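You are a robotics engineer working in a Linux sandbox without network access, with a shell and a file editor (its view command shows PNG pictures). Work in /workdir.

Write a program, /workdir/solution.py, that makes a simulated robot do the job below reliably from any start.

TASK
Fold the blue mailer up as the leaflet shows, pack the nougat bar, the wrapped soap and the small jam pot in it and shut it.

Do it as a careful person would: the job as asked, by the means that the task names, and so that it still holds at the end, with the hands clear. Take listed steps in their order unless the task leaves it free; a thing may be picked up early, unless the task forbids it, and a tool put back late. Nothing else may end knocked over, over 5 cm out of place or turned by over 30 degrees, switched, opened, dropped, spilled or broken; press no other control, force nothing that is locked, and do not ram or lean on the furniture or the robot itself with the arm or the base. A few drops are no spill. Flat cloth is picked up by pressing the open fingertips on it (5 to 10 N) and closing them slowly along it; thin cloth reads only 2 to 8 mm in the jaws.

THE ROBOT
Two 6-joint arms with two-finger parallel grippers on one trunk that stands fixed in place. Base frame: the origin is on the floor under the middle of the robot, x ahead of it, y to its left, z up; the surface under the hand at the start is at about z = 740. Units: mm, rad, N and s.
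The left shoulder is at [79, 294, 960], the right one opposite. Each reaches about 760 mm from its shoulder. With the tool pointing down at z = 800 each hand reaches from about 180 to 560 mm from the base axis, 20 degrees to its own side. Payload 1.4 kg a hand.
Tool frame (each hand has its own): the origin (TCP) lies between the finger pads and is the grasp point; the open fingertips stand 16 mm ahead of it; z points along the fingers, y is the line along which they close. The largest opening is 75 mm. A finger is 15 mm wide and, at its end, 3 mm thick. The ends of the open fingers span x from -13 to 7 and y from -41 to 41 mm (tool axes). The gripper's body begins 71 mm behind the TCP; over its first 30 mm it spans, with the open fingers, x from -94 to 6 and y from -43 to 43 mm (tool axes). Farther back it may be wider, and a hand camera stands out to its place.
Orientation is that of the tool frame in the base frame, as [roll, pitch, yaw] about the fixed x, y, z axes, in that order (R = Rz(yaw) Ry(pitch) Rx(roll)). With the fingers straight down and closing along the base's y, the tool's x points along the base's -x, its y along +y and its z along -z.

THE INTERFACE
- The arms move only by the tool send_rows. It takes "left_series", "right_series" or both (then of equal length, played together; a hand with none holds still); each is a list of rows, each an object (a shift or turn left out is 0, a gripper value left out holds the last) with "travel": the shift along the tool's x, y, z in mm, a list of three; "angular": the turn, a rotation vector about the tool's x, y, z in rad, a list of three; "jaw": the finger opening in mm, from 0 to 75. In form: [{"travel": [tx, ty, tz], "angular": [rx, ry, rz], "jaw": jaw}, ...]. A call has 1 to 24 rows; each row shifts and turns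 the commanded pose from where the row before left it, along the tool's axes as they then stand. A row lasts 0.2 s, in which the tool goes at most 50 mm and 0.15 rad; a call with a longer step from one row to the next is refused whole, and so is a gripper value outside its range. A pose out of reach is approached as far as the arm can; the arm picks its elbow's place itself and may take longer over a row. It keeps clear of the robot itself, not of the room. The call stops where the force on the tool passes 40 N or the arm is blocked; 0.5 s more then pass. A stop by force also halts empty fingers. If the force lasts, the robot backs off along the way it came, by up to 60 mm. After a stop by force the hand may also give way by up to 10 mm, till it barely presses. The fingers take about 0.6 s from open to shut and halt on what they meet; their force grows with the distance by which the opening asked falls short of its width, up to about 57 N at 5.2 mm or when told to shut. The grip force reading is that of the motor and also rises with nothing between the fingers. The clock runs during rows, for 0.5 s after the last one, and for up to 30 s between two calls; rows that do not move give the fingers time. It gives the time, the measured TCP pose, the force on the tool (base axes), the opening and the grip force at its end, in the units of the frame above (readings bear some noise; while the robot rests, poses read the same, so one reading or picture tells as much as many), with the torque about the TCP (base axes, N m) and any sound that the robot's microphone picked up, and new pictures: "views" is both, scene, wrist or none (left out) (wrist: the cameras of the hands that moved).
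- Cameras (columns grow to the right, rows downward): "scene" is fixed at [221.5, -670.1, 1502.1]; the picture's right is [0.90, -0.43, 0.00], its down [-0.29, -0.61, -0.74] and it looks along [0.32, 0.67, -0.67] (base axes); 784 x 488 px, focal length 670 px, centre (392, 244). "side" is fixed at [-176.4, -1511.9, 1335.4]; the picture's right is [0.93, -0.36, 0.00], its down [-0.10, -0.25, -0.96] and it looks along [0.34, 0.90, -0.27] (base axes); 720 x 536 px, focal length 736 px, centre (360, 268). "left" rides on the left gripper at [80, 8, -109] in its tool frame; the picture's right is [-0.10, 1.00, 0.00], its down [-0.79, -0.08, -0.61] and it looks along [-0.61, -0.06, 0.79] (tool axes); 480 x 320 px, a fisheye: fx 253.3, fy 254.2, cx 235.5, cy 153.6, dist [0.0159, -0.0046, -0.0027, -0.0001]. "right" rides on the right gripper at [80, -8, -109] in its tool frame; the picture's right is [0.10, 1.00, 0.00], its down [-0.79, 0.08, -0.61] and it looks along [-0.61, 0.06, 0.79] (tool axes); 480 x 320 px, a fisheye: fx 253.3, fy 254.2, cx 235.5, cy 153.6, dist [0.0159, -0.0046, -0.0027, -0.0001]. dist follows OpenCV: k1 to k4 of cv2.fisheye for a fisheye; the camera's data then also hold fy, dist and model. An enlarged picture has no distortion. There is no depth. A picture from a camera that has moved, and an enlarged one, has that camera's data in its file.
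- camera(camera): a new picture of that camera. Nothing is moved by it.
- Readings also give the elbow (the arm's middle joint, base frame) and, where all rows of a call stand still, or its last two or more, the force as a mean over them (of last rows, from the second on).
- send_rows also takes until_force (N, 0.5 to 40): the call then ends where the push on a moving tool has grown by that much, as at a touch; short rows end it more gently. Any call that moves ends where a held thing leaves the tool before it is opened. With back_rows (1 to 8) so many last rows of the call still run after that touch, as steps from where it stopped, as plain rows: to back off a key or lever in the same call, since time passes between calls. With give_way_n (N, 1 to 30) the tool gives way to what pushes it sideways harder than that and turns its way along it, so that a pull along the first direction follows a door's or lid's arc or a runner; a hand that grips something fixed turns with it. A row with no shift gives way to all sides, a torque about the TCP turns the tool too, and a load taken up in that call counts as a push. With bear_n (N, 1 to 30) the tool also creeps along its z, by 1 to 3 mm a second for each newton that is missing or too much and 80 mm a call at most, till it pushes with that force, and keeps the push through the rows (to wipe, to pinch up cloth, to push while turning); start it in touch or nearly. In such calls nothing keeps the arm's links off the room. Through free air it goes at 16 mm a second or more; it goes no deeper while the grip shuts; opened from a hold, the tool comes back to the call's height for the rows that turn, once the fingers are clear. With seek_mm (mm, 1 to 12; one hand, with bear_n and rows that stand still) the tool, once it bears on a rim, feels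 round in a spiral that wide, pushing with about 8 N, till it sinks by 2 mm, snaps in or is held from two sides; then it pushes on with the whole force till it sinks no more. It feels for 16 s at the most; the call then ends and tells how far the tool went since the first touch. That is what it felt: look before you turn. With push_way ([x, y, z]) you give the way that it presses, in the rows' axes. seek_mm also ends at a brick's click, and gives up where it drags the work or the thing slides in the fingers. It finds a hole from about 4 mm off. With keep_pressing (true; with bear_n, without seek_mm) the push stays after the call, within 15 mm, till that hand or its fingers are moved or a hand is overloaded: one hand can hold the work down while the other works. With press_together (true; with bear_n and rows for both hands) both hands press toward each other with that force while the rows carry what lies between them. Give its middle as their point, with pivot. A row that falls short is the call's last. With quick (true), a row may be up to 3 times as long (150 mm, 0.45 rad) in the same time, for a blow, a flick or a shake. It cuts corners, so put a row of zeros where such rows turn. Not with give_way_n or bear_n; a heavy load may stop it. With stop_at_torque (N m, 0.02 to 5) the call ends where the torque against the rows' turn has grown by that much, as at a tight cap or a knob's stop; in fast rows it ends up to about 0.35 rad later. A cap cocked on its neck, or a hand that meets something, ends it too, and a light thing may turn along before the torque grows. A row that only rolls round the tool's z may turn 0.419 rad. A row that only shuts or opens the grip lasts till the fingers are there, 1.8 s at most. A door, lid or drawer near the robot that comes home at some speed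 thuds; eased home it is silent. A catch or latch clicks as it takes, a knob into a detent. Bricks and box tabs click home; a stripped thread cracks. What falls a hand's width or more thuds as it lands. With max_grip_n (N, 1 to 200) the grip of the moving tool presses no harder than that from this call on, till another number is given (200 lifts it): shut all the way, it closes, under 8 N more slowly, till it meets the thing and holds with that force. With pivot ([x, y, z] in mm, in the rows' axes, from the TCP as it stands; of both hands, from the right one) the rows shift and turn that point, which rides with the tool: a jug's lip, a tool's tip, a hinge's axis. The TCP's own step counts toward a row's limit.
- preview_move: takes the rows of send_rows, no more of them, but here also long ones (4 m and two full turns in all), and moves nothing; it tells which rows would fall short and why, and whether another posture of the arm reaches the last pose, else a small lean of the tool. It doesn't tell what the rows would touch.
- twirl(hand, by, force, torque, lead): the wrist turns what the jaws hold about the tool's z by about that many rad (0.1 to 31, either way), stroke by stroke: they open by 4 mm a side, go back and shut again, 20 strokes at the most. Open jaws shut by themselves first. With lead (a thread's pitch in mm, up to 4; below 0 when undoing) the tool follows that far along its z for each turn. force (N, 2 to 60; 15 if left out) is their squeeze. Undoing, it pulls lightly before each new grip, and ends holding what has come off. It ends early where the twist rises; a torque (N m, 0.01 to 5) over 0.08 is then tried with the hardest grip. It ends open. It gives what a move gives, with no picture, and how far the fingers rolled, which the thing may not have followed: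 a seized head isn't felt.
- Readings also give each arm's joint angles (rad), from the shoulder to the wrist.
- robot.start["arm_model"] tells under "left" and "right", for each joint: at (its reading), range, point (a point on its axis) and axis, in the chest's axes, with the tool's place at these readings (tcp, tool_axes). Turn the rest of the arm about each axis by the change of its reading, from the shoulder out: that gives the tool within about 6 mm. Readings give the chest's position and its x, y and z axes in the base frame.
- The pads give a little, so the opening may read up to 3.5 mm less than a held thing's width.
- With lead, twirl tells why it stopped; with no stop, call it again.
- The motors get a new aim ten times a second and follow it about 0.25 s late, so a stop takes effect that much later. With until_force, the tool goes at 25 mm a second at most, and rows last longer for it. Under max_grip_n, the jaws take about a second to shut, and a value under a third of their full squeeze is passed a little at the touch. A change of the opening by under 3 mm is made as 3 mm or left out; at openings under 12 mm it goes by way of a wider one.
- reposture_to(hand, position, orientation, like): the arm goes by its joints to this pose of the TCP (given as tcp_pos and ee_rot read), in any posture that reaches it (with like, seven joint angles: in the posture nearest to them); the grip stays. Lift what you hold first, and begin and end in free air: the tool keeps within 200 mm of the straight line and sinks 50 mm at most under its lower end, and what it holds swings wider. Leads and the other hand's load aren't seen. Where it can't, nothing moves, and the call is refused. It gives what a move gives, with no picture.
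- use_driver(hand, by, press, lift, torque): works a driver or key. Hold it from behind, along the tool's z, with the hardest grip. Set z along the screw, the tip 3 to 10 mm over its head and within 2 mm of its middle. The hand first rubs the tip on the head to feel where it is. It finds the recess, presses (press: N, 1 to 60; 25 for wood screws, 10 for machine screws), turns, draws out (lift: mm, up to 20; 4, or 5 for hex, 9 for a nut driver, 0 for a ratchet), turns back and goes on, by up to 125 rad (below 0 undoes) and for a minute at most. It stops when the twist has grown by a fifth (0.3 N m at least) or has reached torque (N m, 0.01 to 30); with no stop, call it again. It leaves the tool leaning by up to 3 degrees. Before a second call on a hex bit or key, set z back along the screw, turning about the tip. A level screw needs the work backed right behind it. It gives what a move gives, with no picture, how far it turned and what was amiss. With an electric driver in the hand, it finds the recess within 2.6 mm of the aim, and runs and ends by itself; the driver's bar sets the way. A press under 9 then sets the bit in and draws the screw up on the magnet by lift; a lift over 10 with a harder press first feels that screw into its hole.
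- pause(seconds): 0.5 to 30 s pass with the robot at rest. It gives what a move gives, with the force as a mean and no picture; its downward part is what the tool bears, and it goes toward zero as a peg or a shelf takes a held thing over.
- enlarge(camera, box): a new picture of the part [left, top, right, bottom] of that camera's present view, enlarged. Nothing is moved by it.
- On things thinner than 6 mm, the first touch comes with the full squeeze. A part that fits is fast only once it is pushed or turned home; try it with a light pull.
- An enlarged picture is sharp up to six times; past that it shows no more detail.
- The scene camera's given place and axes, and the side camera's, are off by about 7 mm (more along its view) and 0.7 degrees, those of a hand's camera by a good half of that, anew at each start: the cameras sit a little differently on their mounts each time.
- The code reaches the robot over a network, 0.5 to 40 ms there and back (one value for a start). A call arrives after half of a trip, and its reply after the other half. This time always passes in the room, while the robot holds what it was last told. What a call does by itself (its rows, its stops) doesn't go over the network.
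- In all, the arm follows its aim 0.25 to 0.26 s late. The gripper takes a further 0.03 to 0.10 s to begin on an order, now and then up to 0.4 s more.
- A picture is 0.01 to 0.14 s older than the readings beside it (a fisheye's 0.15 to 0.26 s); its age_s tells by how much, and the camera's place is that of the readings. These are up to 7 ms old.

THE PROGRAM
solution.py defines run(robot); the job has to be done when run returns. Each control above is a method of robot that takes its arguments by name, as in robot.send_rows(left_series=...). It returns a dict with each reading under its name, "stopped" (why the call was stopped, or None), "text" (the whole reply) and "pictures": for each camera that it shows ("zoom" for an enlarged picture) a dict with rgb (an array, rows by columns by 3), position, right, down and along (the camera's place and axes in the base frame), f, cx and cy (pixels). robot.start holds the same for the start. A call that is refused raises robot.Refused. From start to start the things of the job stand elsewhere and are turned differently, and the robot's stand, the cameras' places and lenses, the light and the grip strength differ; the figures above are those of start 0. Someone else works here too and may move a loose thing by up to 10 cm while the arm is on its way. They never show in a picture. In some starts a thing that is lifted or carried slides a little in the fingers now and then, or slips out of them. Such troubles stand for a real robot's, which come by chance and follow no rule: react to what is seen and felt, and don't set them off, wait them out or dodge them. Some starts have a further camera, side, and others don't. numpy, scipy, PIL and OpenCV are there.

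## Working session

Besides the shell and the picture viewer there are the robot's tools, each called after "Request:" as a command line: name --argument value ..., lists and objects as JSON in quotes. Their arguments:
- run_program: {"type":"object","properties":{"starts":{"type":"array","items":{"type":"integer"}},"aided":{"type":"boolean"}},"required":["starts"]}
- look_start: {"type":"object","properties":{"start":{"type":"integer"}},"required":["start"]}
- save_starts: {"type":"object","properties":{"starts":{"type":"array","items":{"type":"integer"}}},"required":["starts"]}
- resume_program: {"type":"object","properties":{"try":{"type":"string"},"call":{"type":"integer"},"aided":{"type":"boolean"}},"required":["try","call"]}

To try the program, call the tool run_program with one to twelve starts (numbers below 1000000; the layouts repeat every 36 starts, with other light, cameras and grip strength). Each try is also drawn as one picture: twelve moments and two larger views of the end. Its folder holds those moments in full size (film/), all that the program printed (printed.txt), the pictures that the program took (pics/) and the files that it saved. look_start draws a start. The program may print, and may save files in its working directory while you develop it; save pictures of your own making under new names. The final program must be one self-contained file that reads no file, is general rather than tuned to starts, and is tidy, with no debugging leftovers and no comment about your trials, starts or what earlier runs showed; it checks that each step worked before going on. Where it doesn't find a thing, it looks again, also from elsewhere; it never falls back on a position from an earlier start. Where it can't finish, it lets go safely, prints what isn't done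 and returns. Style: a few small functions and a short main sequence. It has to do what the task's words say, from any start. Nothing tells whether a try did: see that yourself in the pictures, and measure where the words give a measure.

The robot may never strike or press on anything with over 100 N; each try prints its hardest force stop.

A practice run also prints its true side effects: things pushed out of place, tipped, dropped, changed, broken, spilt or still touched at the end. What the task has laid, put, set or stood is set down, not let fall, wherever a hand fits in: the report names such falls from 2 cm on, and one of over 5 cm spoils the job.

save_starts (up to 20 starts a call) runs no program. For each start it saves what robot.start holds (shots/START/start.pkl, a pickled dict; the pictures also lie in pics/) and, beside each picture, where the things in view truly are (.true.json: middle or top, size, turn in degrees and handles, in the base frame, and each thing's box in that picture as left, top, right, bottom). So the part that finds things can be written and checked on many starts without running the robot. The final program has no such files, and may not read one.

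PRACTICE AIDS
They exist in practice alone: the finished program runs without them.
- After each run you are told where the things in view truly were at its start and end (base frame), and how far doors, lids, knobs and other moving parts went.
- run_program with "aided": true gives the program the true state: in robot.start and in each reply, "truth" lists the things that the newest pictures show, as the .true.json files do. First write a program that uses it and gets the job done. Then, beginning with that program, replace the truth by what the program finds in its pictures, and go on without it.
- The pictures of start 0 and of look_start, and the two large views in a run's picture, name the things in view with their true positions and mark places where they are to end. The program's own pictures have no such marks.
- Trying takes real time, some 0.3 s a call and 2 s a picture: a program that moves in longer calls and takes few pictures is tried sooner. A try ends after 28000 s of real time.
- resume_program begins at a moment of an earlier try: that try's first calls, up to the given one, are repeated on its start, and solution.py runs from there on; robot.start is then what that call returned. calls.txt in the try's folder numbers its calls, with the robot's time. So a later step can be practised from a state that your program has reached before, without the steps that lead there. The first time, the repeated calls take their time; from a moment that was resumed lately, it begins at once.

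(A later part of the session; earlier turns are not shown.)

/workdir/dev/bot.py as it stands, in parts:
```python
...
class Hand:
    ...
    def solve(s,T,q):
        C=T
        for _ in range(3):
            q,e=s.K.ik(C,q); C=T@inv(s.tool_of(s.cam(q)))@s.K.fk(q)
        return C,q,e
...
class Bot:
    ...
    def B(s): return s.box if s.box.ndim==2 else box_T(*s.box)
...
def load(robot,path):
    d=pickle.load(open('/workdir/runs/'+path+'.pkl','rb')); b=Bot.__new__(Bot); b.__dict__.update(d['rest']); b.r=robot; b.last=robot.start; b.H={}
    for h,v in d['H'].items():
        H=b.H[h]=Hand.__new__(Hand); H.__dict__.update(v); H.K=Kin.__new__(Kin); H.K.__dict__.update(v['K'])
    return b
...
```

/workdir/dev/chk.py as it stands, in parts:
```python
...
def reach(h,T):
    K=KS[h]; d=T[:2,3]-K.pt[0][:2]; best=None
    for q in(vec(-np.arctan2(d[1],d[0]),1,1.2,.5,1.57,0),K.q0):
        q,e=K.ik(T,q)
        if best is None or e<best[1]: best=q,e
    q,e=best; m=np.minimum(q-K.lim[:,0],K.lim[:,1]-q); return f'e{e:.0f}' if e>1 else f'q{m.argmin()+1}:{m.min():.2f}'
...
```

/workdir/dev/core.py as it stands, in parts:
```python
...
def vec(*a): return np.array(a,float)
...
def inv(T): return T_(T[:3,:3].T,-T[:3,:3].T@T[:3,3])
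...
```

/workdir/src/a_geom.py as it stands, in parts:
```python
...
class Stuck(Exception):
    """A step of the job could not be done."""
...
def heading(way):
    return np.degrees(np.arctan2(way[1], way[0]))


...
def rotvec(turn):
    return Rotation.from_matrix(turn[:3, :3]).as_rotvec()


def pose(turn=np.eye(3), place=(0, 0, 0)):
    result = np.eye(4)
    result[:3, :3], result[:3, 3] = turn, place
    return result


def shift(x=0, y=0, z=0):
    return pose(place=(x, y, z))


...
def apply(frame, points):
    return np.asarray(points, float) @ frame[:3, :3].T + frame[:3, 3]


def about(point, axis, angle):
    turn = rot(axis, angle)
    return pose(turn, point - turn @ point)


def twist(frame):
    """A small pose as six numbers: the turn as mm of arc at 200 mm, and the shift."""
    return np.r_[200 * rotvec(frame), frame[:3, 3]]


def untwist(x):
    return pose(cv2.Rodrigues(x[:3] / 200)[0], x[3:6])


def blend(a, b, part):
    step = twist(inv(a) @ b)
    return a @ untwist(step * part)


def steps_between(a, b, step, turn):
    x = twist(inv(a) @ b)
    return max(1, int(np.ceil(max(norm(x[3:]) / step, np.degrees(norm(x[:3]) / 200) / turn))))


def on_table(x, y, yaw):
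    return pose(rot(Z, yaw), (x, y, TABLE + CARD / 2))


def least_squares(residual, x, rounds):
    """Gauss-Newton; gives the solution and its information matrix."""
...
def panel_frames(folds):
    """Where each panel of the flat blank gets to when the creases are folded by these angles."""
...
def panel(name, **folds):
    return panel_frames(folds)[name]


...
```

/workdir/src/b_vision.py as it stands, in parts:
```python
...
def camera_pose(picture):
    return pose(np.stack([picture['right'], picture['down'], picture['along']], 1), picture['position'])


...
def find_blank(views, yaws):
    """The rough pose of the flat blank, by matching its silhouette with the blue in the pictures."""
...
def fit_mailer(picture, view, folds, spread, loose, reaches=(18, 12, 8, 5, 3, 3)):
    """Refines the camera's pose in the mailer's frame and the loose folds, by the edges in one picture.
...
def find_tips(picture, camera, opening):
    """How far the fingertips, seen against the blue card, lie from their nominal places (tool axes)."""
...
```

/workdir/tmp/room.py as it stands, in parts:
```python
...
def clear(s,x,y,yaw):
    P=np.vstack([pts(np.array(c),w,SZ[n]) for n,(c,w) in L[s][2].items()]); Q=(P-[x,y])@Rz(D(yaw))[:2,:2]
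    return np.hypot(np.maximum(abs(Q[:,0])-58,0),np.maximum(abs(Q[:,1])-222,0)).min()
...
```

```bash
cd /workdir; cat > src/c_robot.py <<'E'
# ---------------------------------------------------------------- the arms

TIP = vec(-1.5, 0, 16)
SAG = np.radians([0, .06, 0, .46, .3, 0])
GIVE = SAG + 1 / vec(200, 280, 240, 20, 14, 10)
FLAW_SPREAD = np.r_[200 * np.radians([.5, .7, .7, 3, 2, 4]), [1] * 3, [6] * 3, [1.4] * 3, [10] * 3]
SIX = [0, 1, 3, 4, 5, 6]


class Blocked(Stuck):
    """A move was stopped by force."""


def read_pose(reply, hand):
    return pose(Rotation.from_euler('xyz', reply[hand + '_ee_rot']).as_matrix(), reply[hand + '_tcp_pos'])


def read_joints(reply, hand):
    return np.array(reply[hand + '_joint angles'])[SIX]


def facing(way, camera_side):
    """The tool's axes with the fingers along way and the camera toward camera_side."""
    z = way / norm(way)
    y = np.cross(z, camera_side) / norm(np.cross(z, camera_side))
    return np.stack([np.cross(y, z), y, z], 1)


def leaning(azimuth, lean=0, tilt=0, roll=0):
    """The tool's axes, pointing down and by lean toward azimuth, with the camera behind."""
    return rot(Z, azimuth) @ rot(V, -lean) @ rot(U, tilt) @ rot(Z, roll) @ facing(-Z, -U)


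def tool_at(axes, place, point=TIP):
    """The tool's pose that brings its point to the place."""
    return pose(axes, np.asarray(place, float) - axes @ point)


def fingertip(side, opening):
    return TIP + side * opening / 2 * V


class Arm:
    """An arm's kinematics, the flaws of its readings (joints, camera, shoulder) and its present aim."""

    def __init__(self, start, hand):
        model, chest = start['arm_model'][hand], np.array(start['chest position'])
        self.rest, self.limits = np.array(model['at'])[SIX], np.array(model['range'])[SIX]
        self.points, self.axes = np.array(model['point'])[SIX] + chest, np.array(model['axis'])[SIX]
        self.axes /= norm(self.axes, axis=1)[:, None]
        self.tool = pose(Rotation.from_matrix(np.array(model['tool_axes']).T).as_matrix(), model['tcp'] + chest)
        self.hand, self.flaws, self.tip_offset = hand, np.zeros(18), np.zeros(3)
        self.mount = inv(read_pose(start, hand)) @ camera_pose(start['pictures'][hand])
        self.goal, self.push = read_pose(start, hand), np.zeros(3)
        self.sent, self.joints = self.goal, read_joints(start, hand)

    def forward(self, joints):
        """The tool's pose, and a point and the way of each joint's axis."""
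        frame, points, axes = np.eye(4), [], []
        for point, axis, angle in zip(self.points, self.axes, np.degrees(joints - self.rest)):
            points.append(apply(frame, point))
            axes.append(frame[:3, :3] @ axis)
            frame = frame @ about(point, axis, angle)
        return frame @ self.tool, np.array(points), np.array(axes)

    def inverse(self, target, joints):
        for _ in range(30):
            tool, points, axes = self.forward(joints)
            error = np.r_[target[:3, 3] - tool[:3, 3], 200 * rotvec(target @ inv(tool))]
            if norm(error) < .05:
                break
            jac = np.vstack([np.cross(axes, tool[:3, 3] - points).T, 200 * axes.T])
            change = np.linalg.solve(jac.T @ jac + 25 * np.eye(6), jac.T @ error)
            joints = np.clip(joints + change * min(1, .5 / (abs(change).max() + 1e-9)), *self.limits.T)
        return joints, norm(error)

    def sagged(self, joints):
        """The joints' angles with the wrist's bending under the hand's weight."""
        tool, points, axes = self.forward(joints)
        moment = .7 * apply(tool, (-44, 0, -100)) + .35 * points[5] + .45 * points[4] - 1.5 * points
        return joints + SAG * (np.cross(moment, -9.81e-3 * Z) * axes).sum(1)

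    def true_camera(self, sagged, carried, flaws):
        wrist = self.forward(sagged + flaws[:6] / 200)[0]
        shoulder = shift(*self.points[0]) @ untwist(flaws[12:]) @ shift(*-self.points[0])
        return shoulder @ wrist @ carried @ untwist(flaws[6:12])

    def true_tool(self, joints, read=None):
        carried = self.mount if read is None else inv(self.forward(joints)[0]) @ read @ self.mount
        return self.true_camera(self.sagged(joints), carried, self.flaws) @ inv(self.mount) @ shift(*self.tip_offset)

    def command(self, goal, push, joints):
        """The pose to ask for so that the tool truly is at the goal and pushes there with that force."""
        asked = goal
        for _ in range(3):
            joints, miss = self.inverse(asked, joints)
            tool, points, axes = self.forward(joints)
            asked = goal @ inv(self.true_tool(joints)) @ tool
        torques = np.cross(axes, apply(tool, TIP) - points) @ push / 1000
        return self.forward(joints + GIVE * torques)[0] @ inv(tool) @ asked, joints, miss

    def bearing(self, place):
        return heading(place[:2] - self.points[0, :2])

    def ease(self, goals):
        """How far these poses keep from the joints' ends and from the trunk; below 0 they are out of reach."""
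        joints, worst = vec(-np.radians(self.bearing(goals[0][:3, 3])), 1, 1.2, .5, 1.57, 0), 1
        for goal in goals:
            _, joints, miss = self.command(goal, np.zeros(3), joints)
            room = min(apply(goal, (0, 0, -240))[0] - 125, (goal @ self.mount)[0, 3] - 170)
            worst = min(worst, room / 150, abs(joints[:, None] - self.limits).min() - miss / 50)
        return worst


class Bot:
    """The robot, with what it knows of the mailer: its pose (box) and the angles of its creases (folds)."""

    def __init__(self, robot):
        self.robot, self.reply = robot, robot.start
        self.arms = {hand: Arm(robot.start, hand) for hand in SIDE}
        self.box, self.folds, self.clicks = np.eye(4), {}, 0

    def opening(self, hand):
        return self.reply[hand + '_grip_width']

    def measured(self, hand):
        return self.arms[hand].true_tool(read_joints(self.reply, hand), read_pose(self.reply, hand))

    def aim(self, hand):
        """The hand's present aim in the mailer's frame."""
        return inv(self.box) @ self.arms[hand].goal

    def move(self, hand, *goals, **how):
        """Like go, with the poses in the mailer's frame."""
        self.go(hand, *[self.box @ goal for goal in goals], **how)

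    def go(self, hand, *goals, jaw=None, push=(0, 0, 0), step=40, turn=7, **options):
        """Moves through true poses; jaw is one opening or one for each pose, push a force in the mailer's axes."""
        arm, way = self.arms[hand], []
        goals, push = goals or [arm.goal], self.box[:3, :3] @ push
        jaws = np.broadcast_to(np.array(jaw, float), len(goals))
        for k, goal in enumerate(goals):
            count = max(steps_between(arm.goal, goal, step, turn), 1 + (not way and norm(push - arm.push) > 1))
            for part in np.arange(1, count + 1) / count:
                way.append((blend(arm.goal, goal, part), jaws[k] * part + jaws[max(k - 1, 0)] * (1 - part)))
            arm.goal = goal
        ticks = []
        for k, (goal, opening) in enumerate(way):
            force = arm.push + (push - arm.push) * min(1, (k + 1) / min(len(way), 3))
            asked, arm.joints, _ = arm.command(goal, force, arm.joints)
            ticks.append((asked, opening))
        arm.push = push
        self.send(hand, ticks, options)

    def send(self, hand, ticks, options, again=2):
        """Sends commanded poses with their openings, and goes on after a stop that was not by force."""
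        arm, other, played, rows = self.arms[hand], self.arms[OTHER[hand]], [], []
        while ticks and len(rows) < 24:
            target, opening = ticks[0]
            count = steps_between(arm.sent, target, 49, 8.3)
            played.append((blend(arm.sent, target, 1 / count), opening))
            step, arm.sent = inv(arm.sent) @ played[-1][0], played[-1][0]
            rows.append({'travel': step[:3, 3].tolist(), 'angular': rotvec(step).tolist()})
            if not np.isnan(opening):
                rows[-1]['jaw'] = float(np.clip(opening, 0, 75))
            ticks = ticks[count == 1:]
        self.reply = self.robot.send_rows(**{hand + '_series': rows}, **options)
        text, stopped = self.reply['text'], self.reply['stopped']
        self.clicks += sum(line.count('click') for line in text.splitlines() if line.startswith('heard'))
        if stopped or 'out of reach' in text:
            arm.sent = read_pose(self.reply, hand)
            ticks = played[int(re.findall(r'row (\d+)', stopped or '')[0]) - 1 if 'row' in str(stopped) else -1:] + ticks
            again -= 1
        if stopped:
            held, other.sent = other.sent, read_pose(self.reply, other.hand)
            if 'left the tool' not in stopped:
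                for each in arm, other:
                    each.goal, each.push = self.measured(each.hand), np.zeros(3)
                    each.joints = read_joints(self.reply, each.hand)
                raise Blocked(f'the {hand} hand met something')
            self.send(other.hand, [(held, np.nan)], {}, 0)
        if ticks and again >= 0:
            self.send(hand, ticks, options, again)

    def park(self, hand, **how):
        self.go(hand, tool_at(leaning(0), (285, SIDE[hand] * 330, 950)), **how)

    def photograph(self, hand):
        """A picture from the hand's camera, with that camera's true pose."""
        arm, joints = self.arms[hand], read_joints(self.reply, hand)
        picture = self.robot.camera(camera=hand)['pictures'][hand]
        carried = inv(arm.forward(joints)[0]) @ camera_pose(picture)
        return picture, arm.true_camera(arm.sagged(joints), carried, arm.flaws)

    def look(self, hand, loose={}, slack=5, level=True):
        """Brings the mailer's pose and the loose folds up to date from the hand's camera."""
        picture, camera = self.photograph(hand)
        box = on_table(*self.box[:2, 3], heading(self.box[:, 0])) if level else self.box
        spread = vec(2, 2, 2 * slack, slack, slack, 1.5) if level else np.full(6, slack)
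        starts = [(box, self.folds)] + [(box, {**self.folds, name: self.folds.get(name, 0) + s * loose[name]})
                                        for name in loose for s in (-1, 1) if loose[name] >= 8]
        if 'back' not in self.folds and level:
            found = find_blank([(picture, camera)], heading(box[:, 0]) + np.arange(-24, 25, 3))
            starts += [] if found is None else [(found, self.folds)]
        count, view, folds, _ = max((fit_mailer(picture, inv(box) @ camera, folds, spread, loose)
                                     for box, folds in starts), key=lambda fit: fit[0])
        if count >= 35:
            self.box, self.folds = camera @ inv(view), folds
        return count >= 35


# ---------------------------------------------------------------- calibration

def measure_blank(bot, hand, sights):
    """Fits the flat blank in the hand's picture and adds that sight to the list."""
    arm, joints = bot.arms[hand], read_joints(bot.reply, hand)
    picture, camera = bot.photograph(hand)
    found = find_blank([(picture, camera)], heading(bot.box[:, 0]) + np.arange(-24, 25, 2))
    count, view, _, information = max((fit_mailer(picture, inv(box) @ camera, {}, np.full(6, 100), {})
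                                       for box in (bot.box, found) if box is not None), key=lambda fit: fit[0])
    if count >= 60:
        doubt = .4 * np.linalg.inv(information) + np.diag([.6] * 3 + [.7] * 3) ** 2
        carried = inv(arm.forward(joints)[0]) @ camera_pose(picture)
        sights.append((hand, arm.sagged(joints), carried, view, np.linalg.cholesky(np.linalg.inv(doubt)).T))


def solve_flaws(bot, sights):
    """Finds the blank's pose and both arms' flaws from all sights; gives the worst sight's misfit."""
    def unpack(x):
        return on_table(x[0], x[1], x[2] / 3), {LEFT: x[3:21], RIGHT: x[21:]}

    def residual(x):
        box, flaws = unpack(x)
        misfits = [weight @ twist(inv(box @ view) @ bot.arms[hand].true_camera(sagged, carried, flaws[hand]))
                   for hand, sagged, carried, view, weight in sights]
        return np.concatenate([x[3:] / np.tile(FLAW_SPREAD, 2)] + misfits)

    x = np.r_[bot.box[:2, 3], 3 * heading(bot.box[:, 0]), bot.arms[LEFT].flaws, bot.arms[RIGHT].flaws]
    x = least_squares(residual, x, 2)[0]
    bot.box, flaws = unpack(x)
    for hand in SIDE:
        bot.arms[hand].flaws = flaws[hand]
    return norm(residual(x)[36:].reshape(-1, 6), axis=1).max(initial=0)


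def survey_blank(bot, hand, sights):
    """Looks at the blank in several postures, last from so near that the fingertips show against it."""
    arm = bot.arms[hand]
    for lean, tilt, roll, height in ((10, 0, 0, 170), (10, 20, 70, 120), (35, 0, 60, 130), (40, -15, -10, 90),
                                     (30, 10, -70, 130), (0, -20, -70, 110), (0, 0, 0, 70)):
        middle = apply(bot.box, 30 * U)
        turns = [leaning(arm.bearing(middle), lean + extra, tilt, roll) for extra in sorted(range(-30, 45, 5), key=abs)]
        goals = [pose(axes, middle + height * (Z - axes[:, 2] * (1, 1, 0))) for axes in turns]
        goal = next((goal for goal in goals if arm.ease([goal]) > .08), None)
        if goal is not None:
            bot.go(hand, goal, goal, jaw=75)
            measure_blank(bot, hand, sights)
            if solve_flaws(bot, sights) > 9:
                return False
    picture = bot.robot.enlarge(camera=hand, box=[150, 90, 330, 170])['pictures']['zoom']
    offset = find_tips(picture, inv(read_pose(bot.reply, hand)) @ camera_pose(picture), bot.opening(hand))
    if offset is not None:
        arm.tip_offset = offset
    return offset is not None and sum(sight[0] == hand for sight in sights) >= 6


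def calibrate(bot):
    """Learns where the hands truly are, with the flat blank as the target; starts anew if that was moved."""
    views = [(picture, camera_pose(picture)) for picture in bot.robot.start['pictures'].values()]
    for _ in range(3):
        found, sights = find_blank(views, range(-90, 91, 3)), []
        if found is not None:
            bot.box = found
            for hand in SIDE:
                measure_blank(bot, hand, sights)
            solve_flaws(bot, sights)
            bot.park(LEFT)
            if survey_blank(bot, RIGHT, sights):
                bot.park(RIGHT)
                if survey_blank(bot, LEFT, sights):
                    bot.park(LEFT)
                    return
        for hand in SIDE:
            bot.arms[hand].flaws = np.zeros(18)
            bot.go(hand, tool_at(leaning(-20 * SIDE[hand]), (320, SIDE[hand] * 170, 950)))
        views = [bot.photograph(hand) for hand in SIDE]
    raise Stuck('the flat mailer was not found')


E
cat > src/d_fold.py <<'E'
# ---------------------------------------------------------------- front and back walls

PINCH_V = -25
FINGER = np.array([(x, s * y, z) for z, y, xs in ((16, 3, (5, -8)), (5, 4.5, (6, -17)), (-5, 6, (6.5, -25)),
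                                                  (-15, 7.5, (7, -34)), (-25, 9, (8, -45)), (-37, 13, (9, -60)))
                   for x in xs for s in (1, -1)], float)


def up(height):
    return shift(z=height)


def sweep(start, end, step):
    return np.linspace(start, end, int(abs(end - start) / step) + 2)[1:]


def shut(bot, hand, **how):
    """Closes the fingers where they are and gives the opening."""
    grip = bot.aim(hand)
    bot.move(hand, up(1) @ grip, up(.5) @ grip, grip, jaw=0, **how)
    return bot.opening(hand)


def pry_pose(tilt, opening=72, back=0):
    """One fingertip on the base just inside the front crease, the other beyond the front wall's edge."""
    return tool_at(rot(V, tilt) @ facing(-Z, -V), (-47 - back, PINCH_V, CARD / 2), fingertip(-1, opening))


def slide_into_reach(bot):
    """Slides the blank a little, away from the goods and the leaflet, if its front wall is hard to reach."""
    arm, old = bot.arms[RIGHT], apply(bot.box, EDGE_PLACE)
    shifts = [(x, y, turn) for x in (0, -25, 25) for y in range(0, -181, -30) for turn in (0, -10, 10, -20, 20)]
    for x, y, turn in sorted(shifts, key=lambda s: norm(vec(*s) * (1, 1, 4))):
        box = shift(x, y) @ bot.box @ pose(rot(Z, turn))
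        new = apply(box, EDGE_PLACE)
        left_edge = np.where(abs(new[:, :1] - old[:, 0]) < 12, old[:, 1], -70).max(1)
        if (new[:, 0].max() < max(old[:, 0].max() + 3, 600) and new[:, 0].min() > old[:, 0].min() - 30
                and (new[:, 1] < left_edge + 3).all()
                and arm.ease([box @ up(45) @ pry_pose(0), box @ pry_pose(0), box @ pry_pose(34)]) > .1):
            break
    else:
        return
    if x or y or turn:
        spots = [tool_at(leaning(arm.bearing(bot.box[:3, 3]), 10), apply(bot.box, (u, v, CARD / 2)))
                 for u in (-15, 40) for v in (0, -55)]
        spot = inv(bot.box) @ max(spots, key=lambda spot: arm.ease([spot, box @ inv(bot.box) @ spot]))
        bot.move(RIGHT, up(60) @ spot, up(5) @ spot, jaw=70)
        bot.move(RIGHT, spot, step=2, push=-10 * Z)
        bot.box = box
        bot.move(RIGHT, spot, step=10, turn=3, push=-10 * Z)
        bot.move(RIGHT, up(60) @ spot, step=20)


def hover_at_front(bot):
    """Comes over the front wall and looks until the blank is found right under the hand."""
    for _ in range(4):
        bot.move(RIGHT, up(45) @ pry_pose(-2), jaw=72)
        before = bot.box
        if not bot.look(RIGHT, {'front': 8}):
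            bot.move(RIGHT, shift(0, -40, 150) @ pry_pose(-15))
            bot.look(RIGHT, {'front': 8})
        elif norm(twist(inv(before) @ bot.box)) < 20:
            return
        slide_into_reach(bot)
    raise Stuck('the front wall was not found')


def pry_front(bot, press):
    """Holds the base down with one finger while the other catches the front wall's edge and tips it up."""
    bot.move(RIGHT, up(4) @ pry_pose(-2), jaw=72)
    bot.move(RIGHT, pry_pose(-2), step=2, push=-press * Z)
    bot.move(RIGHT, *[pry_pose(-2, back=-k) for k in (.2, .4, .6)], jaw=0, max_grip_n=10, push=-press * Z)
    width = bot.opening(RIGHT)
    bot.move(RIGHT, *[pry_pose(tilt, width, 36 - width / 2) for tilt in sweep(0, 32, 5)], push=-press * Z)
    bot.go(RIGHT, jaw=75, push=-press * Z, max_grip_n=200)
    bot.folds['front'] = bot.folds.get('front', 0) * .6 + 12


def front_grip(angle, height, v=PINCH_V, skew=0):
    """The fingers on both faces of the front wall, with their tips so high above its crease."""
    return panel('front', front=angle) @ tool_at(rot(Z, skew) @ facing(U, -V), (-56.5 - height, v, 0))


def pinch_front(bot):
    """Gets one finger under the half-raised front wall and lifts it upright between both."""
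    lean, rest = 14, bot.folds['front']

    def edge(angle):
        return apply(panel('front', front=angle), (-117.7, PINCH_V, -CARD / 2))

    depth = (edge(rest)[2] - .75) / cos(lean)

    def width(angle):
        return depth * cos(lean + angle) / sin(lean + angle) + CARD

    def fork(angle, extra=0):
        return tool_at(rot(V, -lean) @ facing(-Z, -V), edge(angle), fingertip(1, width(angle) + extra) - depth * Z)

    bot.move(RIGHT, shift(-7, 0, 30) @ fork(rest, 8), shift(-7, 0, 1) @ fork(rest, 8), jaw=min(75, width(rest) + 8))
    bot.move(RIGHT, fork(rest, 4), step=4)
    bot.move(RIGHT, *map(fork, np.linspace(rest, rest + 3, 5)), jaw=0, max_grip_n=12, push=-5 * Z)
    bot.move(RIGHT, *map(fork, sweep(rest + 3, rest + 13, 3)), push=-5 * Z)
    bot.move(RIGHT, *map(fork, sweep(rest + 13, 90 - lean, 6)), jaw=0, max_grip_n=200, push=-6 * Z)
    bot.move(RIGHT, front_grip(88, 63 - depth), push=-4 * Z)
    bot.folds['front'] = 87
    if 1.5 < bot.opening(RIGHT) < 4.5 and bot.look(RIGHT, {'front': 2}):
        u, v, _ = apply(inv(bot.box @ panel('front', **bot.folds)) @ bot.measured(RIGHT), TIP)
        return -56.5 - u, v
    bot.go(RIGHT, jaw=50)
    bot.folds['front'] = rest


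def take_front_wall(bot):
    """Ends with the front wall upright in the right hand; gives the grip's height and place along it."""
    press = 25
    slide_into_reach(bot)
    for _ in range(8):
        hover_at_front(bot)
        try:
            if bot.folds['front'] < 17:
                pry_front(bot, press)
            elif grip := pinch_front(bot):
                return grip
        except Blocked:
            press -= 4
            bot.go(RIGHT, jaw=75, max_grip_n=200)
    raise Stuck('the front wall could not be raised')


def crease_walls(bot, grip):
    """Hangs the blank from its front wall; the left hand takes a back ear and overbends both walls."""
    hinge = pose(rot(Z, 20) @ rot(U, 35), (300, -80, 980)) @ shift(56.5)
    bot.move(RIGHT, up(60) @ front_grip(85, *grip), up(220) @ front_grip(62, *grip),
             inv(bot.box) @ hinge @ front_grip(62, *grip), step=25, turn=6)
    bot.box, bot.folds['front'] = hinge @ about(-56.5 * U, V, 32), 30

    def ear_grip(v=100):
        return tool_at(facing(-V, -U), (88, v, 0))

    bot.move(LEFT, ear_grip(200), jaw=70)
    bot.look(LEFT, {'front': 8, 'back': 3}, slack=10, level=False)
    bot.move(LEFT, ear_grip(), step=25)
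    if not 1.3 < shut(bot, LEFT) < 4.5:
        raise Stuck('the back ear was not caught')
    hanging = bot.folds['front']

    def bent(front, back=0, v=100):
        return about(-56.5 * U, V, hanging - front) @ panel('back', back=back) @ ear_grip(v)

    bot.move(LEFT, *[bent(angle) for angle in np.r_[sweep(hanging, 145, 7), sweep(145, 15, 7)]])
    bot.move(LEFT, *[bent(15, angle) for angle in np.r_[sweep(0, 155, 7), sweep(155, 80, 7)]], bent(28, 70))
    bot.go(LEFT, jaw=60)
    bot.move(LEFT, bent(28, 70, 190))
    bot.park(LEFT)


def lay_down(bot, grip, place):
    """Sets the blank down there and holds it by the upright front wall, clear of the left ears."""
    bot.box = place
    bot.move(RIGHT, up(150) @ front_grip(62, *grip), up(40) @ front_grip(70, *grip), up(2) @ front_grip(88, *grip),
             step=20)
    bot.move(RIGHT, front_grip(75, *grip), front_grip(62, *grip), jaw=36)
    bot.move(RIGHT, front_grip(62, 100, -55, 25))
    bot.folds = {'front': 57, 'back': 66}
    if not bot.look(RIGHT, {'front': 8, 'back': 8, 'lid': 4}, slack=10):
        raise Stuck('the blank was not found after laying it down')
    angle = bot.folds['front']
    bot.move(RIGHT, *[front_grip(angle + 2, height, -55, 25) for height in (80, 50, 33)], jaw=30, step=20)
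    bot.move(RIGHT, *[front_grip(angle + more, 33, -55, 25) for more in (4, 6, 8, 10)], jaw=0)
    if not 1.3 < bot.opening(RIGHT) < 4.5:
        raise Stuck('the front wall was not caught again')
    bot.move(RIGHT, front_grip(90, 33, -55, 25), push=-4 * Z)
    bot.box, bot.folds['front'] = place, 90
    bot.move(RIGHT, front_grip(90, 33, -55, 25), step=15, push=-10 * Z)


# ---------------------------------------------------------------- ears

def rod(side, azimuth, pitch):
    """The tool's axes with the shut fingers reaching in from that side, turned by azimuth toward the lid."""
    return facing(vec(sin(azimuth) * cos(pitch), -side * cos(azimuth) * cos(pitch), -sin(pitch)),
                  vec(-cos(azimuth), -side * sin(azimuth), 0))


def front_ear_path(side):
    """The shut fingers sweep the front ear round until it nearly lies on the front wall."""
    axes = facing(vec(.18, -.84 if side > 0 else .36, -1), side * V)
    wall, path = panel('front', front=90), []
    finger = (FINGER - TIP) @ axes.T @ wall[:3, :3]
    finger = finger[finger[:, 0] > -22]
    for angle in (-25, 0, 20, 40, 60, 80, 100, 120, 135, 150, 160, 168, 174):
        normal = vec(0, -side * sin(angle), cos(angle))
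        touch = vec(-91.5, side * (89.9 + 38 * cos(angle)), 38 * sin(angle)) - normal * CARD / 2
        path.append(tool_at(axes, apply(wall, touch - finger[(finger @ normal).argmax()] * (0, 1, 1))))
    return path


def back_ear_path(side, wall):
    azimuth, pitch, height = (46, 40, 24) if side > 0 else (80, 56, 30)
    way = ((0, -22, 172), (0, -16, 124), (.05, 2, 127), (.2, 20, 122), (.5, 34, 106), (.75, 37, 86), (.9, 29, 64),
           (1, 18, 55), (1, 10, 52), (1, 5, 52))
    return [tool_at(rod(side, 25 + part * (azimuth - 25), 32 + part * (pitch - 32)),
                    apply(panel('back', back=wall), (56.5 + height, side * v, off))) for part, off, v in way]


def fold_ears(bot, hand):
    """Overbends both ears of the hand's side so that they stay turned in."""
    side = SIDE[hand]
    front, back = front_ear_path(side), back_ear_path(side, bot.folds['back'])
    walls = {'back': 4, 'lid': 3}
    bot.move(hand, shift(0, side * 40, 90) @ front[0], jaw=0)
    bot.look(hand, walls)
    bot.move(hand, shift(0, side * 10, 30) @ front[0], front[0])
    bot.move(hand, *front[1:], step=15)
    bot.move(hand, front[-5], front[-7], shift(0, side * 20, 70) @ front[-7])
    bot.folds[hand + ' front ear'] = 87
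    bot.move(hand, shift(-30, side * 40, 90) @ back[0])
    bot.look(hand, {**walls, hand + ' front ear': 5})
    back = back_ear_path(side, bot.folds['back'] - 2 * (side > 0))
    bot.move(hand, *back[:2])
    bot.move(hand, *back[2:], step=15)
    bot.move(hand, back[-3], shift(-10, side * 10, 70) @ back[-3])
    bot.folds[hand + ' back ear'] = 87


def notch_pose(u=0, height=47):
    """The left hand's shut fingers lie across the upper edges of both left ears."""
    return tool_at(rod(1, 20, 12), (u, 73, height))


def press_ears(bot):
    """Pressing on the left ears pulls the front and back walls upright; the right hand lets go."""
    bot.move(LEFT, shift(0, 10, 10) @ notch_pose(38, 96), notch_pose(38, 96))
    bot.move(LEFT, notch_pose(38, 63), step=12, push=-6 * Z)
    bot.move(LEFT, notch_pose(30, 61), notch_pose(20, 57), notch_pose(10, 52), notch_pose(), step=6, push=-8 * Z)
    bot.move(LEFT, notch_pose(0, 47.5), push=-18 * Z)
    grip = bot.aim(RIGHT)
    bot.go(RIGHT, jaw=40)
    bot.move(RIGHT, grip @ up(-50), shift(0, -60, 40) @ grip @ up(-50))
    bot.folds.update({'front': 90, 'back': 91, 'lid': 0})


def astride_axes(side, tilt, lean):
    return rot(U, -side * tilt) @ rot(V, -lean) @ facing(-Z, -U)


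def pinch_ears(bot):
    """Eases the left hand till the walls lean out a little, then the right hand clamps both right ears."""
    anchor, height, u = bot.aim(LEFT), 6., 0.
    bot.move(RIGHT, tool_at(leaning(90, 0), (0, -125, 95)))
    for _ in range(6):
        bot.go(LEFT, bot.arms[LEFT].goal if _ else bot.box @ up(height) @ anchor, push=-3 * Z)
        bot.look(RIGHT, {'front': 3, 'back': 3, 'lid': 3, 'right front ear': 5, 'right back ear': 5}, slack=3)
        front, back = bot.folds['front'], bot.folds['back']
        if 84.5 < min(front, back) and max(front, back) < 89.7:
            break
        change = shift(np.clip((front - back) / 2, -2, 2), 0, np.clip((front + back - 174) / 4, -3, 3))
        bot.arms[LEFT].goal = bot.box @ change @ bot.aim(LEFT)
    grip = tool_at(astride_axes(-1, 0, 38), (7, -89.9, 11))
    bot.move(RIGHT, shift(-40, 0, 90) @ grip, shift(-30, 0, 53) @ grip, jaw=44)
    bot.move(RIGHT, up(3) @ grip, step=15)
    bot.move(RIGHT, up(2) @ grip, up(1) @ grip, grip, jaw=0)
    if not 1.3 < bot.opening(RIGHT) < 4.5:
        raise Stuck('the right ears were not caught')
    bot.folds.update({'right front ear': 90, 'right back ear': 90})
    rod_pose = bot.aim(LEFT)
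    bot.move(LEFT, up(5) @ rod_pose, up(45) @ rod_pose, shift(-20, 80, 75) @ rod_pose)


# ---------------------------------------------------------------- side walls

def astride(side, height, opening=9):
    """One finger on each face of the side wall."""
    return tool_at(astride_axes(side, 0, 30), (-8, side * (94.5 - opening / 2), height))


def caliper(side, fold, low=32):
    """One fingertip backs the upright outer wall, the other holds the inner wall at that fold."""
    along = np.interp(fold, (90, 150), (45, 51))
    inner = (vec(93.3 - 6.8 * sin(fold / 2), 61 + 6.8 * cos(fold / 2)) + along * vec(-sin(fold), cos(fold))
             + CARD / 2 * vec(cos(fold), sin(fold)))
    span = vec(94.6, low) - inner
    v, z = inner + span / 2
    return tool_at(astride_axes(side, -heading(span), 30), (-8, side * v, z)), norm(span)


def raise_side(bot, hand, place):
    """The other hand lifts the box and lowers this side's flap onto the fingers, which push it up and over."""
    side, holder = SIDE[hand], OTHER[hand]
    over, width = caliper(side, 70)
    hold, lift = bot.aim(holder), up(25) @ about(-side * 93.3 * V, side * U, 14)

    def finger(v, z, opening=0):
        return tool_at(over[:3, :3], (-8, side * v, z), fingertip(-side, opening))

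    bot.go(hand, place @ finger(260, 130), place @ finger(260, 55), jaw=0)
    bot.move(holder, lift @ hold, inv(bot.box) @ place @ lift @ hold, step=25)
    bot.box = place
    bot.move(hand, finger(185, 57))
    bot.move(holder, hold, step=15, push=-5 * Z)
    bot.folds.update({hand + ' outer': 28, hand + ' top': 5, hand + ' inner': 5})
    bot.move(hand, finger(152, 88), finger(120, 98, width / 2), finger(95, 106, width), jaw=(0, width / 2, width), step=20)
    bot.move(hand, finger(72, 105, width), finger(56, 94, width), over, step=15)


def lock_side(bot, hand):
    """Rolls the inner wall down, squeezes it flat on the ears and presses its tabs into their slots."""
    side, clicks = SIDE[hand], bot.clicks
    rolls, widths = zip(*[caliper(side, fold, np.interp(fold, (90, 150), (32, 13))) for fold in (90, 105, 120, 135, 148)])
    bot.move(hand, *rolls, jaw=widths)
    widths = 38, 32, 25, 18, 11
    bot.move(hand, *[astride(side, 9 + k, width - 2) for k, width in enumerate(widths)], jaw=widths)
    bot.move(hand, *[astride(side, height) for height in (13.5, 14, 14.5)], jaw=0)
    bot.move(hand, astride(side, 15), astride(side, 16), astride(side, 76), jaw=22)
    bot.move(hand, *[astride(side, height, 13) for height in (75, 73, 71, 69)], jaw=0)
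    for press in 3, 8, 13, 19:
        bot.move(hand, *[astride(side, height, 13) for height in (63, 62.7, 62.4)], push=-press * Z, step=1.5)
        if bot.clicks >= clicks + 2:
            break
    bot.move(hand, astride(side, 80, 13), step=6)
    bot.folds.update({'front': 89, 'back': 89, **{f'{hand} {name}': 90 for name in
                                                  ('front ear', 'back ear', 'outer', 'top', 'inner')}})
    if bot.clicks == clicks:
        raise Stuck(f'the tabs of the {hand} wall did not click')


def hold_side(bot, hand):
    side = SIDE[hand]
    bot.move(hand, *[astride(side, height) for height in (80, 78, 50, 26)], jaw=26)
    bot.move(hand, *[astride(side, height) for height in (25, 24.5, 24)], jaw=0)
    if not 6.5 < bot.opening(hand) < 11:
        raise Stuck(f'the {hand} wall was not caught')


def release_side(bot, hand):
    grip = bot.aim(hand)
    bot.move(hand, up(1) @ grip, up(2) @ grip, up(3) @ grip, shift(-30, 0, 70) @ grip,
             shift(-40, SIDE[hand] * 90, 110) @ grip, jaw=28)


def carry(bot, hand, place):
    """The hand that holds a side wall takes the tray there."""
    grip = bot.aim(hand)
    bot.move(hand, up(6) @ grip, inv(bot.box) @ place @ up(6) @ grip, step=25, turn=5)
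    bot.box = place
    bot.move(hand, grip, push=-4 * Z)


def fold_tray(bot):
    """Steps 2 to 5 of the leaflet; ends with the left wall in the left hand."""
    x = 395 + np.clip(bot.box[0, 3] - 450, 0, 15)
    grip = take_front_wall(bot)
    crease_walls(bot, grip)
    lay_down(bot, grip, on_table(x, -280, -12))
    fold_ears(bot, LEFT)
    press_ears(bot)
    fold_ears(bot, RIGHT)
    pinch_ears(bot)
    raise_side(bot, LEFT, on_table(x - 10, -175, -25))
    lock_side(bot, LEFT)
    hold_side(bot, LEFT)
    release_side(bot, RIGHT)
    raise_side(bot, RIGHT, on_table(x + 5, -175, -10))
    lock_side(bot, RIGHT)
    bot.move(RIGHT, shift(-30, -120) @ astride(-1, 160))
    bot.park(RIGHT)
    carry(bot, LEFT, on_table(x, -185, -40))


E
cat > src/f_close.py <<'E'
# ---------------------------------------------------------------- the lid

def wing_path(side):
    """One finger backs the lid while the other sweeps the wing round; gives poses and openings."""
    pitch, height = (15, 35) if side > 0 else (35, 45)
    lid, axes = panel('lid', back=90), rot(Z, -side * pitch) @ facing(-side * V, -U)
    way = ((-22, 150, 30), (-14, 114, 30), (10, 114, 36), (26, 104, 46), (33, 86, 52), (31, 68, 48), (21, 55, 36),
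           (10, 49, 20), (4, 48, 9))
    return ([lid @ tool_at(axes, (117.7 + height, side * v, off), fingertip(np.sign(axes[2, 1]), width))
             for off, v, width in way], [width for *_, width in way])


def squeeze_wing(bot, hand):
    path, widths = wing_path(SIDE[hand])
    bot.move(hand, shift(0, SIDE[hand] * 30, 50) @ path[0], path[0], jaw=widths[0])
    bot.move(hand, *path[1:], jaw=widths[1:], step=15)
    if not 4.3 < shut(bot, hand) < 9:
        raise Stuck(f'the {hand} wing was not folded')
    bot.folds[hand + ' wing'] = 172


def leave_wing(bot, hand):
    path, widths = wing_path(SIDE[hand])
    bot.move(hand, *path[-2:3:-1], shift(0, SIDE[hand] * 45) @ path[4], shift(0, SIDE[hand] * 70, 70) @ path[4],
             jaw=widths[-2:3:-1] + [widths[4]] * 2)
    bot.folds[hand + ' wing'] = 97


def on_tuck(lid, tuck, along, slant, width=None):
    """The near fingertip on the tuck flap and, unless the width is given, the far one on the lid."""
    frames = panel_frames({'back': 90, 'lid': lid, 'tuck': tuck})
    touch = apply(inv(frames['lid']) @ frames['tuck'], (227.5 + along, -20, -CARD / 2))
    width = width or (touch[2] + CARD / 2) / cos(slant)
    return frames['lid'] @ tool_at(rot(V, slant) @ facing(-U, -V), touch, fingertip(1, width)), width


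def on_lid(lid, along, slant, width):
    return panel('lid', back=90, lid=lid) @ tool_at(rot(V, slant) @ facing(-U, -V), (117.7 + along, -20, -CARD / 2),
                                                    fingertip(-1, width))


def fold_tuck(bot):
    """While the left hand holds the lid, the right pushes the tuck flap over and keeps it between its fingers."""
    start = on_tuck(0, -20, 40, -15, 46)[0]
    bot.move(RIGHT, shift(0, -110) @ start, start, jaw=46)
    for way, towards, force in ((((0, 43, -15), (20, 43, -15), (40, 43, -15)), 25, 7),
                                (((55, 43, -12), (70, 42, -10)), 60, 7), (((85, 39, -7), (100, 35, -3)), 90, 7)):
        bot.move(RIGHT, *[on_tuck(0, *stage, 46)[0] for stage in way], step=10,
                 push=-force * vec(cos(towards), 0, sin(towards)))
    held, width = on_tuck(0, 118, 33, 0)
    bot.move(RIGHT, on_tuck(0, 110, 34, 0, 38)[0], held, jaw=(38, width), push=-5 * Z)


def lower_lid(bot):
    """Brings the lid down with the tuck flap bent in, lets the flap go inside the front wall and presses home."""
    for way, push in ((((12, 10, 34), (25, 24, 36), (40, 39, 36)), -5 * Z), (((52, 40, 36), (59, 40, 36), (65, 40, 36)), (1, 0, -5))):
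        poses, widths = zip(*[on_tuck(lid, 120, along, slant) for lid, slant, along in way])
        bot.move(RIGHT, *poses, jaw=widths, step=10, push=push, max_grip_n=10)
    way = (68, 55, 52), (74, 66, 62), (82, 75, 70), (90, 85, 70)
    bot.move(RIGHT, *[on_lid(lid, 65, slant, width) for lid, slant, width in way], jaw=[w for *_, w in way], step=6,
             push=-7 * Z, max_grip_n=200)
    bot.move(RIGHT, up(90) @ on_lid(90, 65, 85, 70), step=15)
    bot.folds.update({'lid': 90, 'tuck': 90})


def shut_mailer(bot):
    """Steps 6 and 7 of the leaflet."""
    bot.move(RIGHT, shift(-20, -20) @ astride(-1, 130), jaw=26)
    bot.look(RIGHT, {'lid': 2})
    hold_side(bot, RIGHT)
    carry(bot, RIGHT, on_table(bot.box[0, 3], -80, 0))
    bot.move(LEFT, astride(1, 150) @ up(-40))
    bot.look(LEFT, {'lid': 2})
    squeeze_wing(bot, LEFT)
    release_side(bot, RIGHT)
    bot.go(LEFT, push=-8 * Z)
    bot.look(RIGHT, {'lid': 2})
    squeeze_wing(bot, RIGHT)
    leave_wing(bot, RIGHT)
    fold_tuck(bot)
    leave_wing(bot, LEFT)
    lower_lid(bot)


E
cat > dev/dry.py <<'E'
import pickle,sys,glob
for f in sorted(glob.glob('/workdir/src/[a-f]_*.py')): exec(open(f).read())
np.set_printoptions(precision=1,suppress=True,linewidth=200)
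class Fake:
    def __init__(s,i): s.start=pickle.load(open(f'/workdir/shots/{i}/start.pkl','rb'))
WORST={}; ROWS=[0]
def send(self,hand,ticks,options,again=2):
    arm=self.arms[hand]; q=getattr(arm,'fq',arm.rest); f=sys._getframe(2); f=f.f_back if f.f_code.co_name=='move' else f; key=(f.f_code.co_name,f.f_lineno,hand[0])
    for T,w in ticks:
        q,e=arm.inverse(T,q); m=abs(q[:,None]-arm.limits).min(1); room=min(apply(T,(0,0,-240))[0]-125,(T@arm.mount)[0,3]-170)
        WORST[key]=min(WORST.get(key,(9,)),(round(m.min()-e/50,2),f'q{m.argmin()+1}'),(round(room/150,2),'body'))
    arm.fq=q; arm.sent=T; ROWS[0]+=len(ticks)*.2+.7; self.clicks+=1
class Any(float):
    __lt__=__gt__=lambda a,b:True
Bot.send=send; Bot.opening=lambda s,h:Any(68); Bot.measured=lambda s,h:s.arms[h].goal
def look(s,h,loose={},**k):
    for n in loose: s.folds.setdefault(n,0)
    return True
Bot.look=look
LAY=pickle.load(open('/workdir/tmp/lay2.pkl','rb'))
def fresh(i):
    b=Bot(Fake(i)); m=LAY[i]['blue mailer']; b.box=on_table(*m[0][:2],m[1]+90); WORST.clear(); ROWS[0]=0; b.park(LEFT); b.park(RIGHT); return b
def bad(lim=.12): return [(k,v) for k,v in WORST.items() if v[0]<lim]
E
cat > tmp/d1.py <<'E'
exec(open('/workdir/dev/dry.py').read())
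for i in (1,21):
    b=fresh(i); fold_tray(b); release_side(b,LEFT); b.park(LEFT); shut_mailer(b); print(i,ROWS)
    for x in bad(): print('  ',*x)
for i in range(36):
    b=fresh(i); B=b.box; slide_into_reach(b); d=(b.box-B)[:2,3],round(heading(b.box[:,0])-heading(B[:,0])); take_front_wall(b)
    if bad(.08) or d[0].any() or d[1]: print(i,*d,bad(.08))
E
time python3 tmp/d1.py
```

```text
1 [259.8000000000001]
   ('park', 186, 'l') (np.float64(0.08), 'q4')
   ('lay_down', 168, 'r') (np.float64(0.06), 'q3')
   ('lay_down', 169, 'r') (np.float64(0.11), 'q3')
   ('fold_ears', 211, 'r') (np.float64(0.1), 'q6')
   ('release_side', 337, 'r') (np.float64(-0.12), 'body')
   ('raise_side', 296, 'r') (np.float64(-0.08), 'body')
   ('squeeze_wing', 15, 'r') (np.float64(0.08), 'q4')
21 [268.60000000000014]
   ('lay_down', 168, 'r') (np.float64(0.11), 'q3')
   ('release_side', 337, 'r') (np.float64(-0.04), 'body')
   ('raise_side', 296, 'r') (np.float64(0.01), 'body')
   ('squeeze_wing', 15, 'r') (np.float64(0.04), 'q4')
5 [-25. -30.] -10 []
7 [-25. -60.] 0 []
8 [  0. -60.] 0 []
9 [0. 0.] 0 [(('pinch_front', 99, 'r'), (np.float64(-0.09), 'body')), (('pinch_front', 100, 'r'), (np.float64(-0.07), 'body')), (('pinch_front', 101, 'r'), (np.float64(-0.08), 'body')), (('pinch_front', 102, 'r'), (np.float64(-0.08), 'body')), (('pinch_front', 103, 'r'), (np.float64(-0.06), 'body'))]
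10 [-25.   0.] 0 []
19 [0. 0.] -10 []
20 [-25. -30.] -10 []
21 [-25. -60.] -10 []
23 [-25. -60.] 0 []
24 [-25.   0.] -10 []
27 [0. 0.] 0 [(('hover_at_front', 57, 'r'), (np.float64(-0.27), 'q6')), (('pry_front', 70, 'r'), (np.float64(-0.27), 'q6')), (('pry_front', 71, 'r'), (np.float64(-0.26), 'q6')), (('pry_front', 72, 'r'), (np.float64(-0.25), 'q6')), (('pry_front', 74, 'r'), (np.float64(-0.16), 'q6')), (('pinch_front', 99, 'r'), (np.float64(-0.63), 'q6')), (('pinch_front', 100, 'r'), (np.float64(-0.61), 'q6')), (('pinch_front', 101, 'r'), (np.float64(-0.59), 'q6')), (('pinch_front', 102, 'r'), (np.float64(-0.59), 'q6')), (('pinch_front', 103, 'r'), (np.float64(-0.56), 'q6')), (('pinch_front', 104, 'r'), (np.float64(-0.23), 'q6'))]
29 [-25. -30.] -10 []
31 [-25. -30.] -10 []
real	0m24.648s
user	0m24.355s
sys	0m0.197s
```

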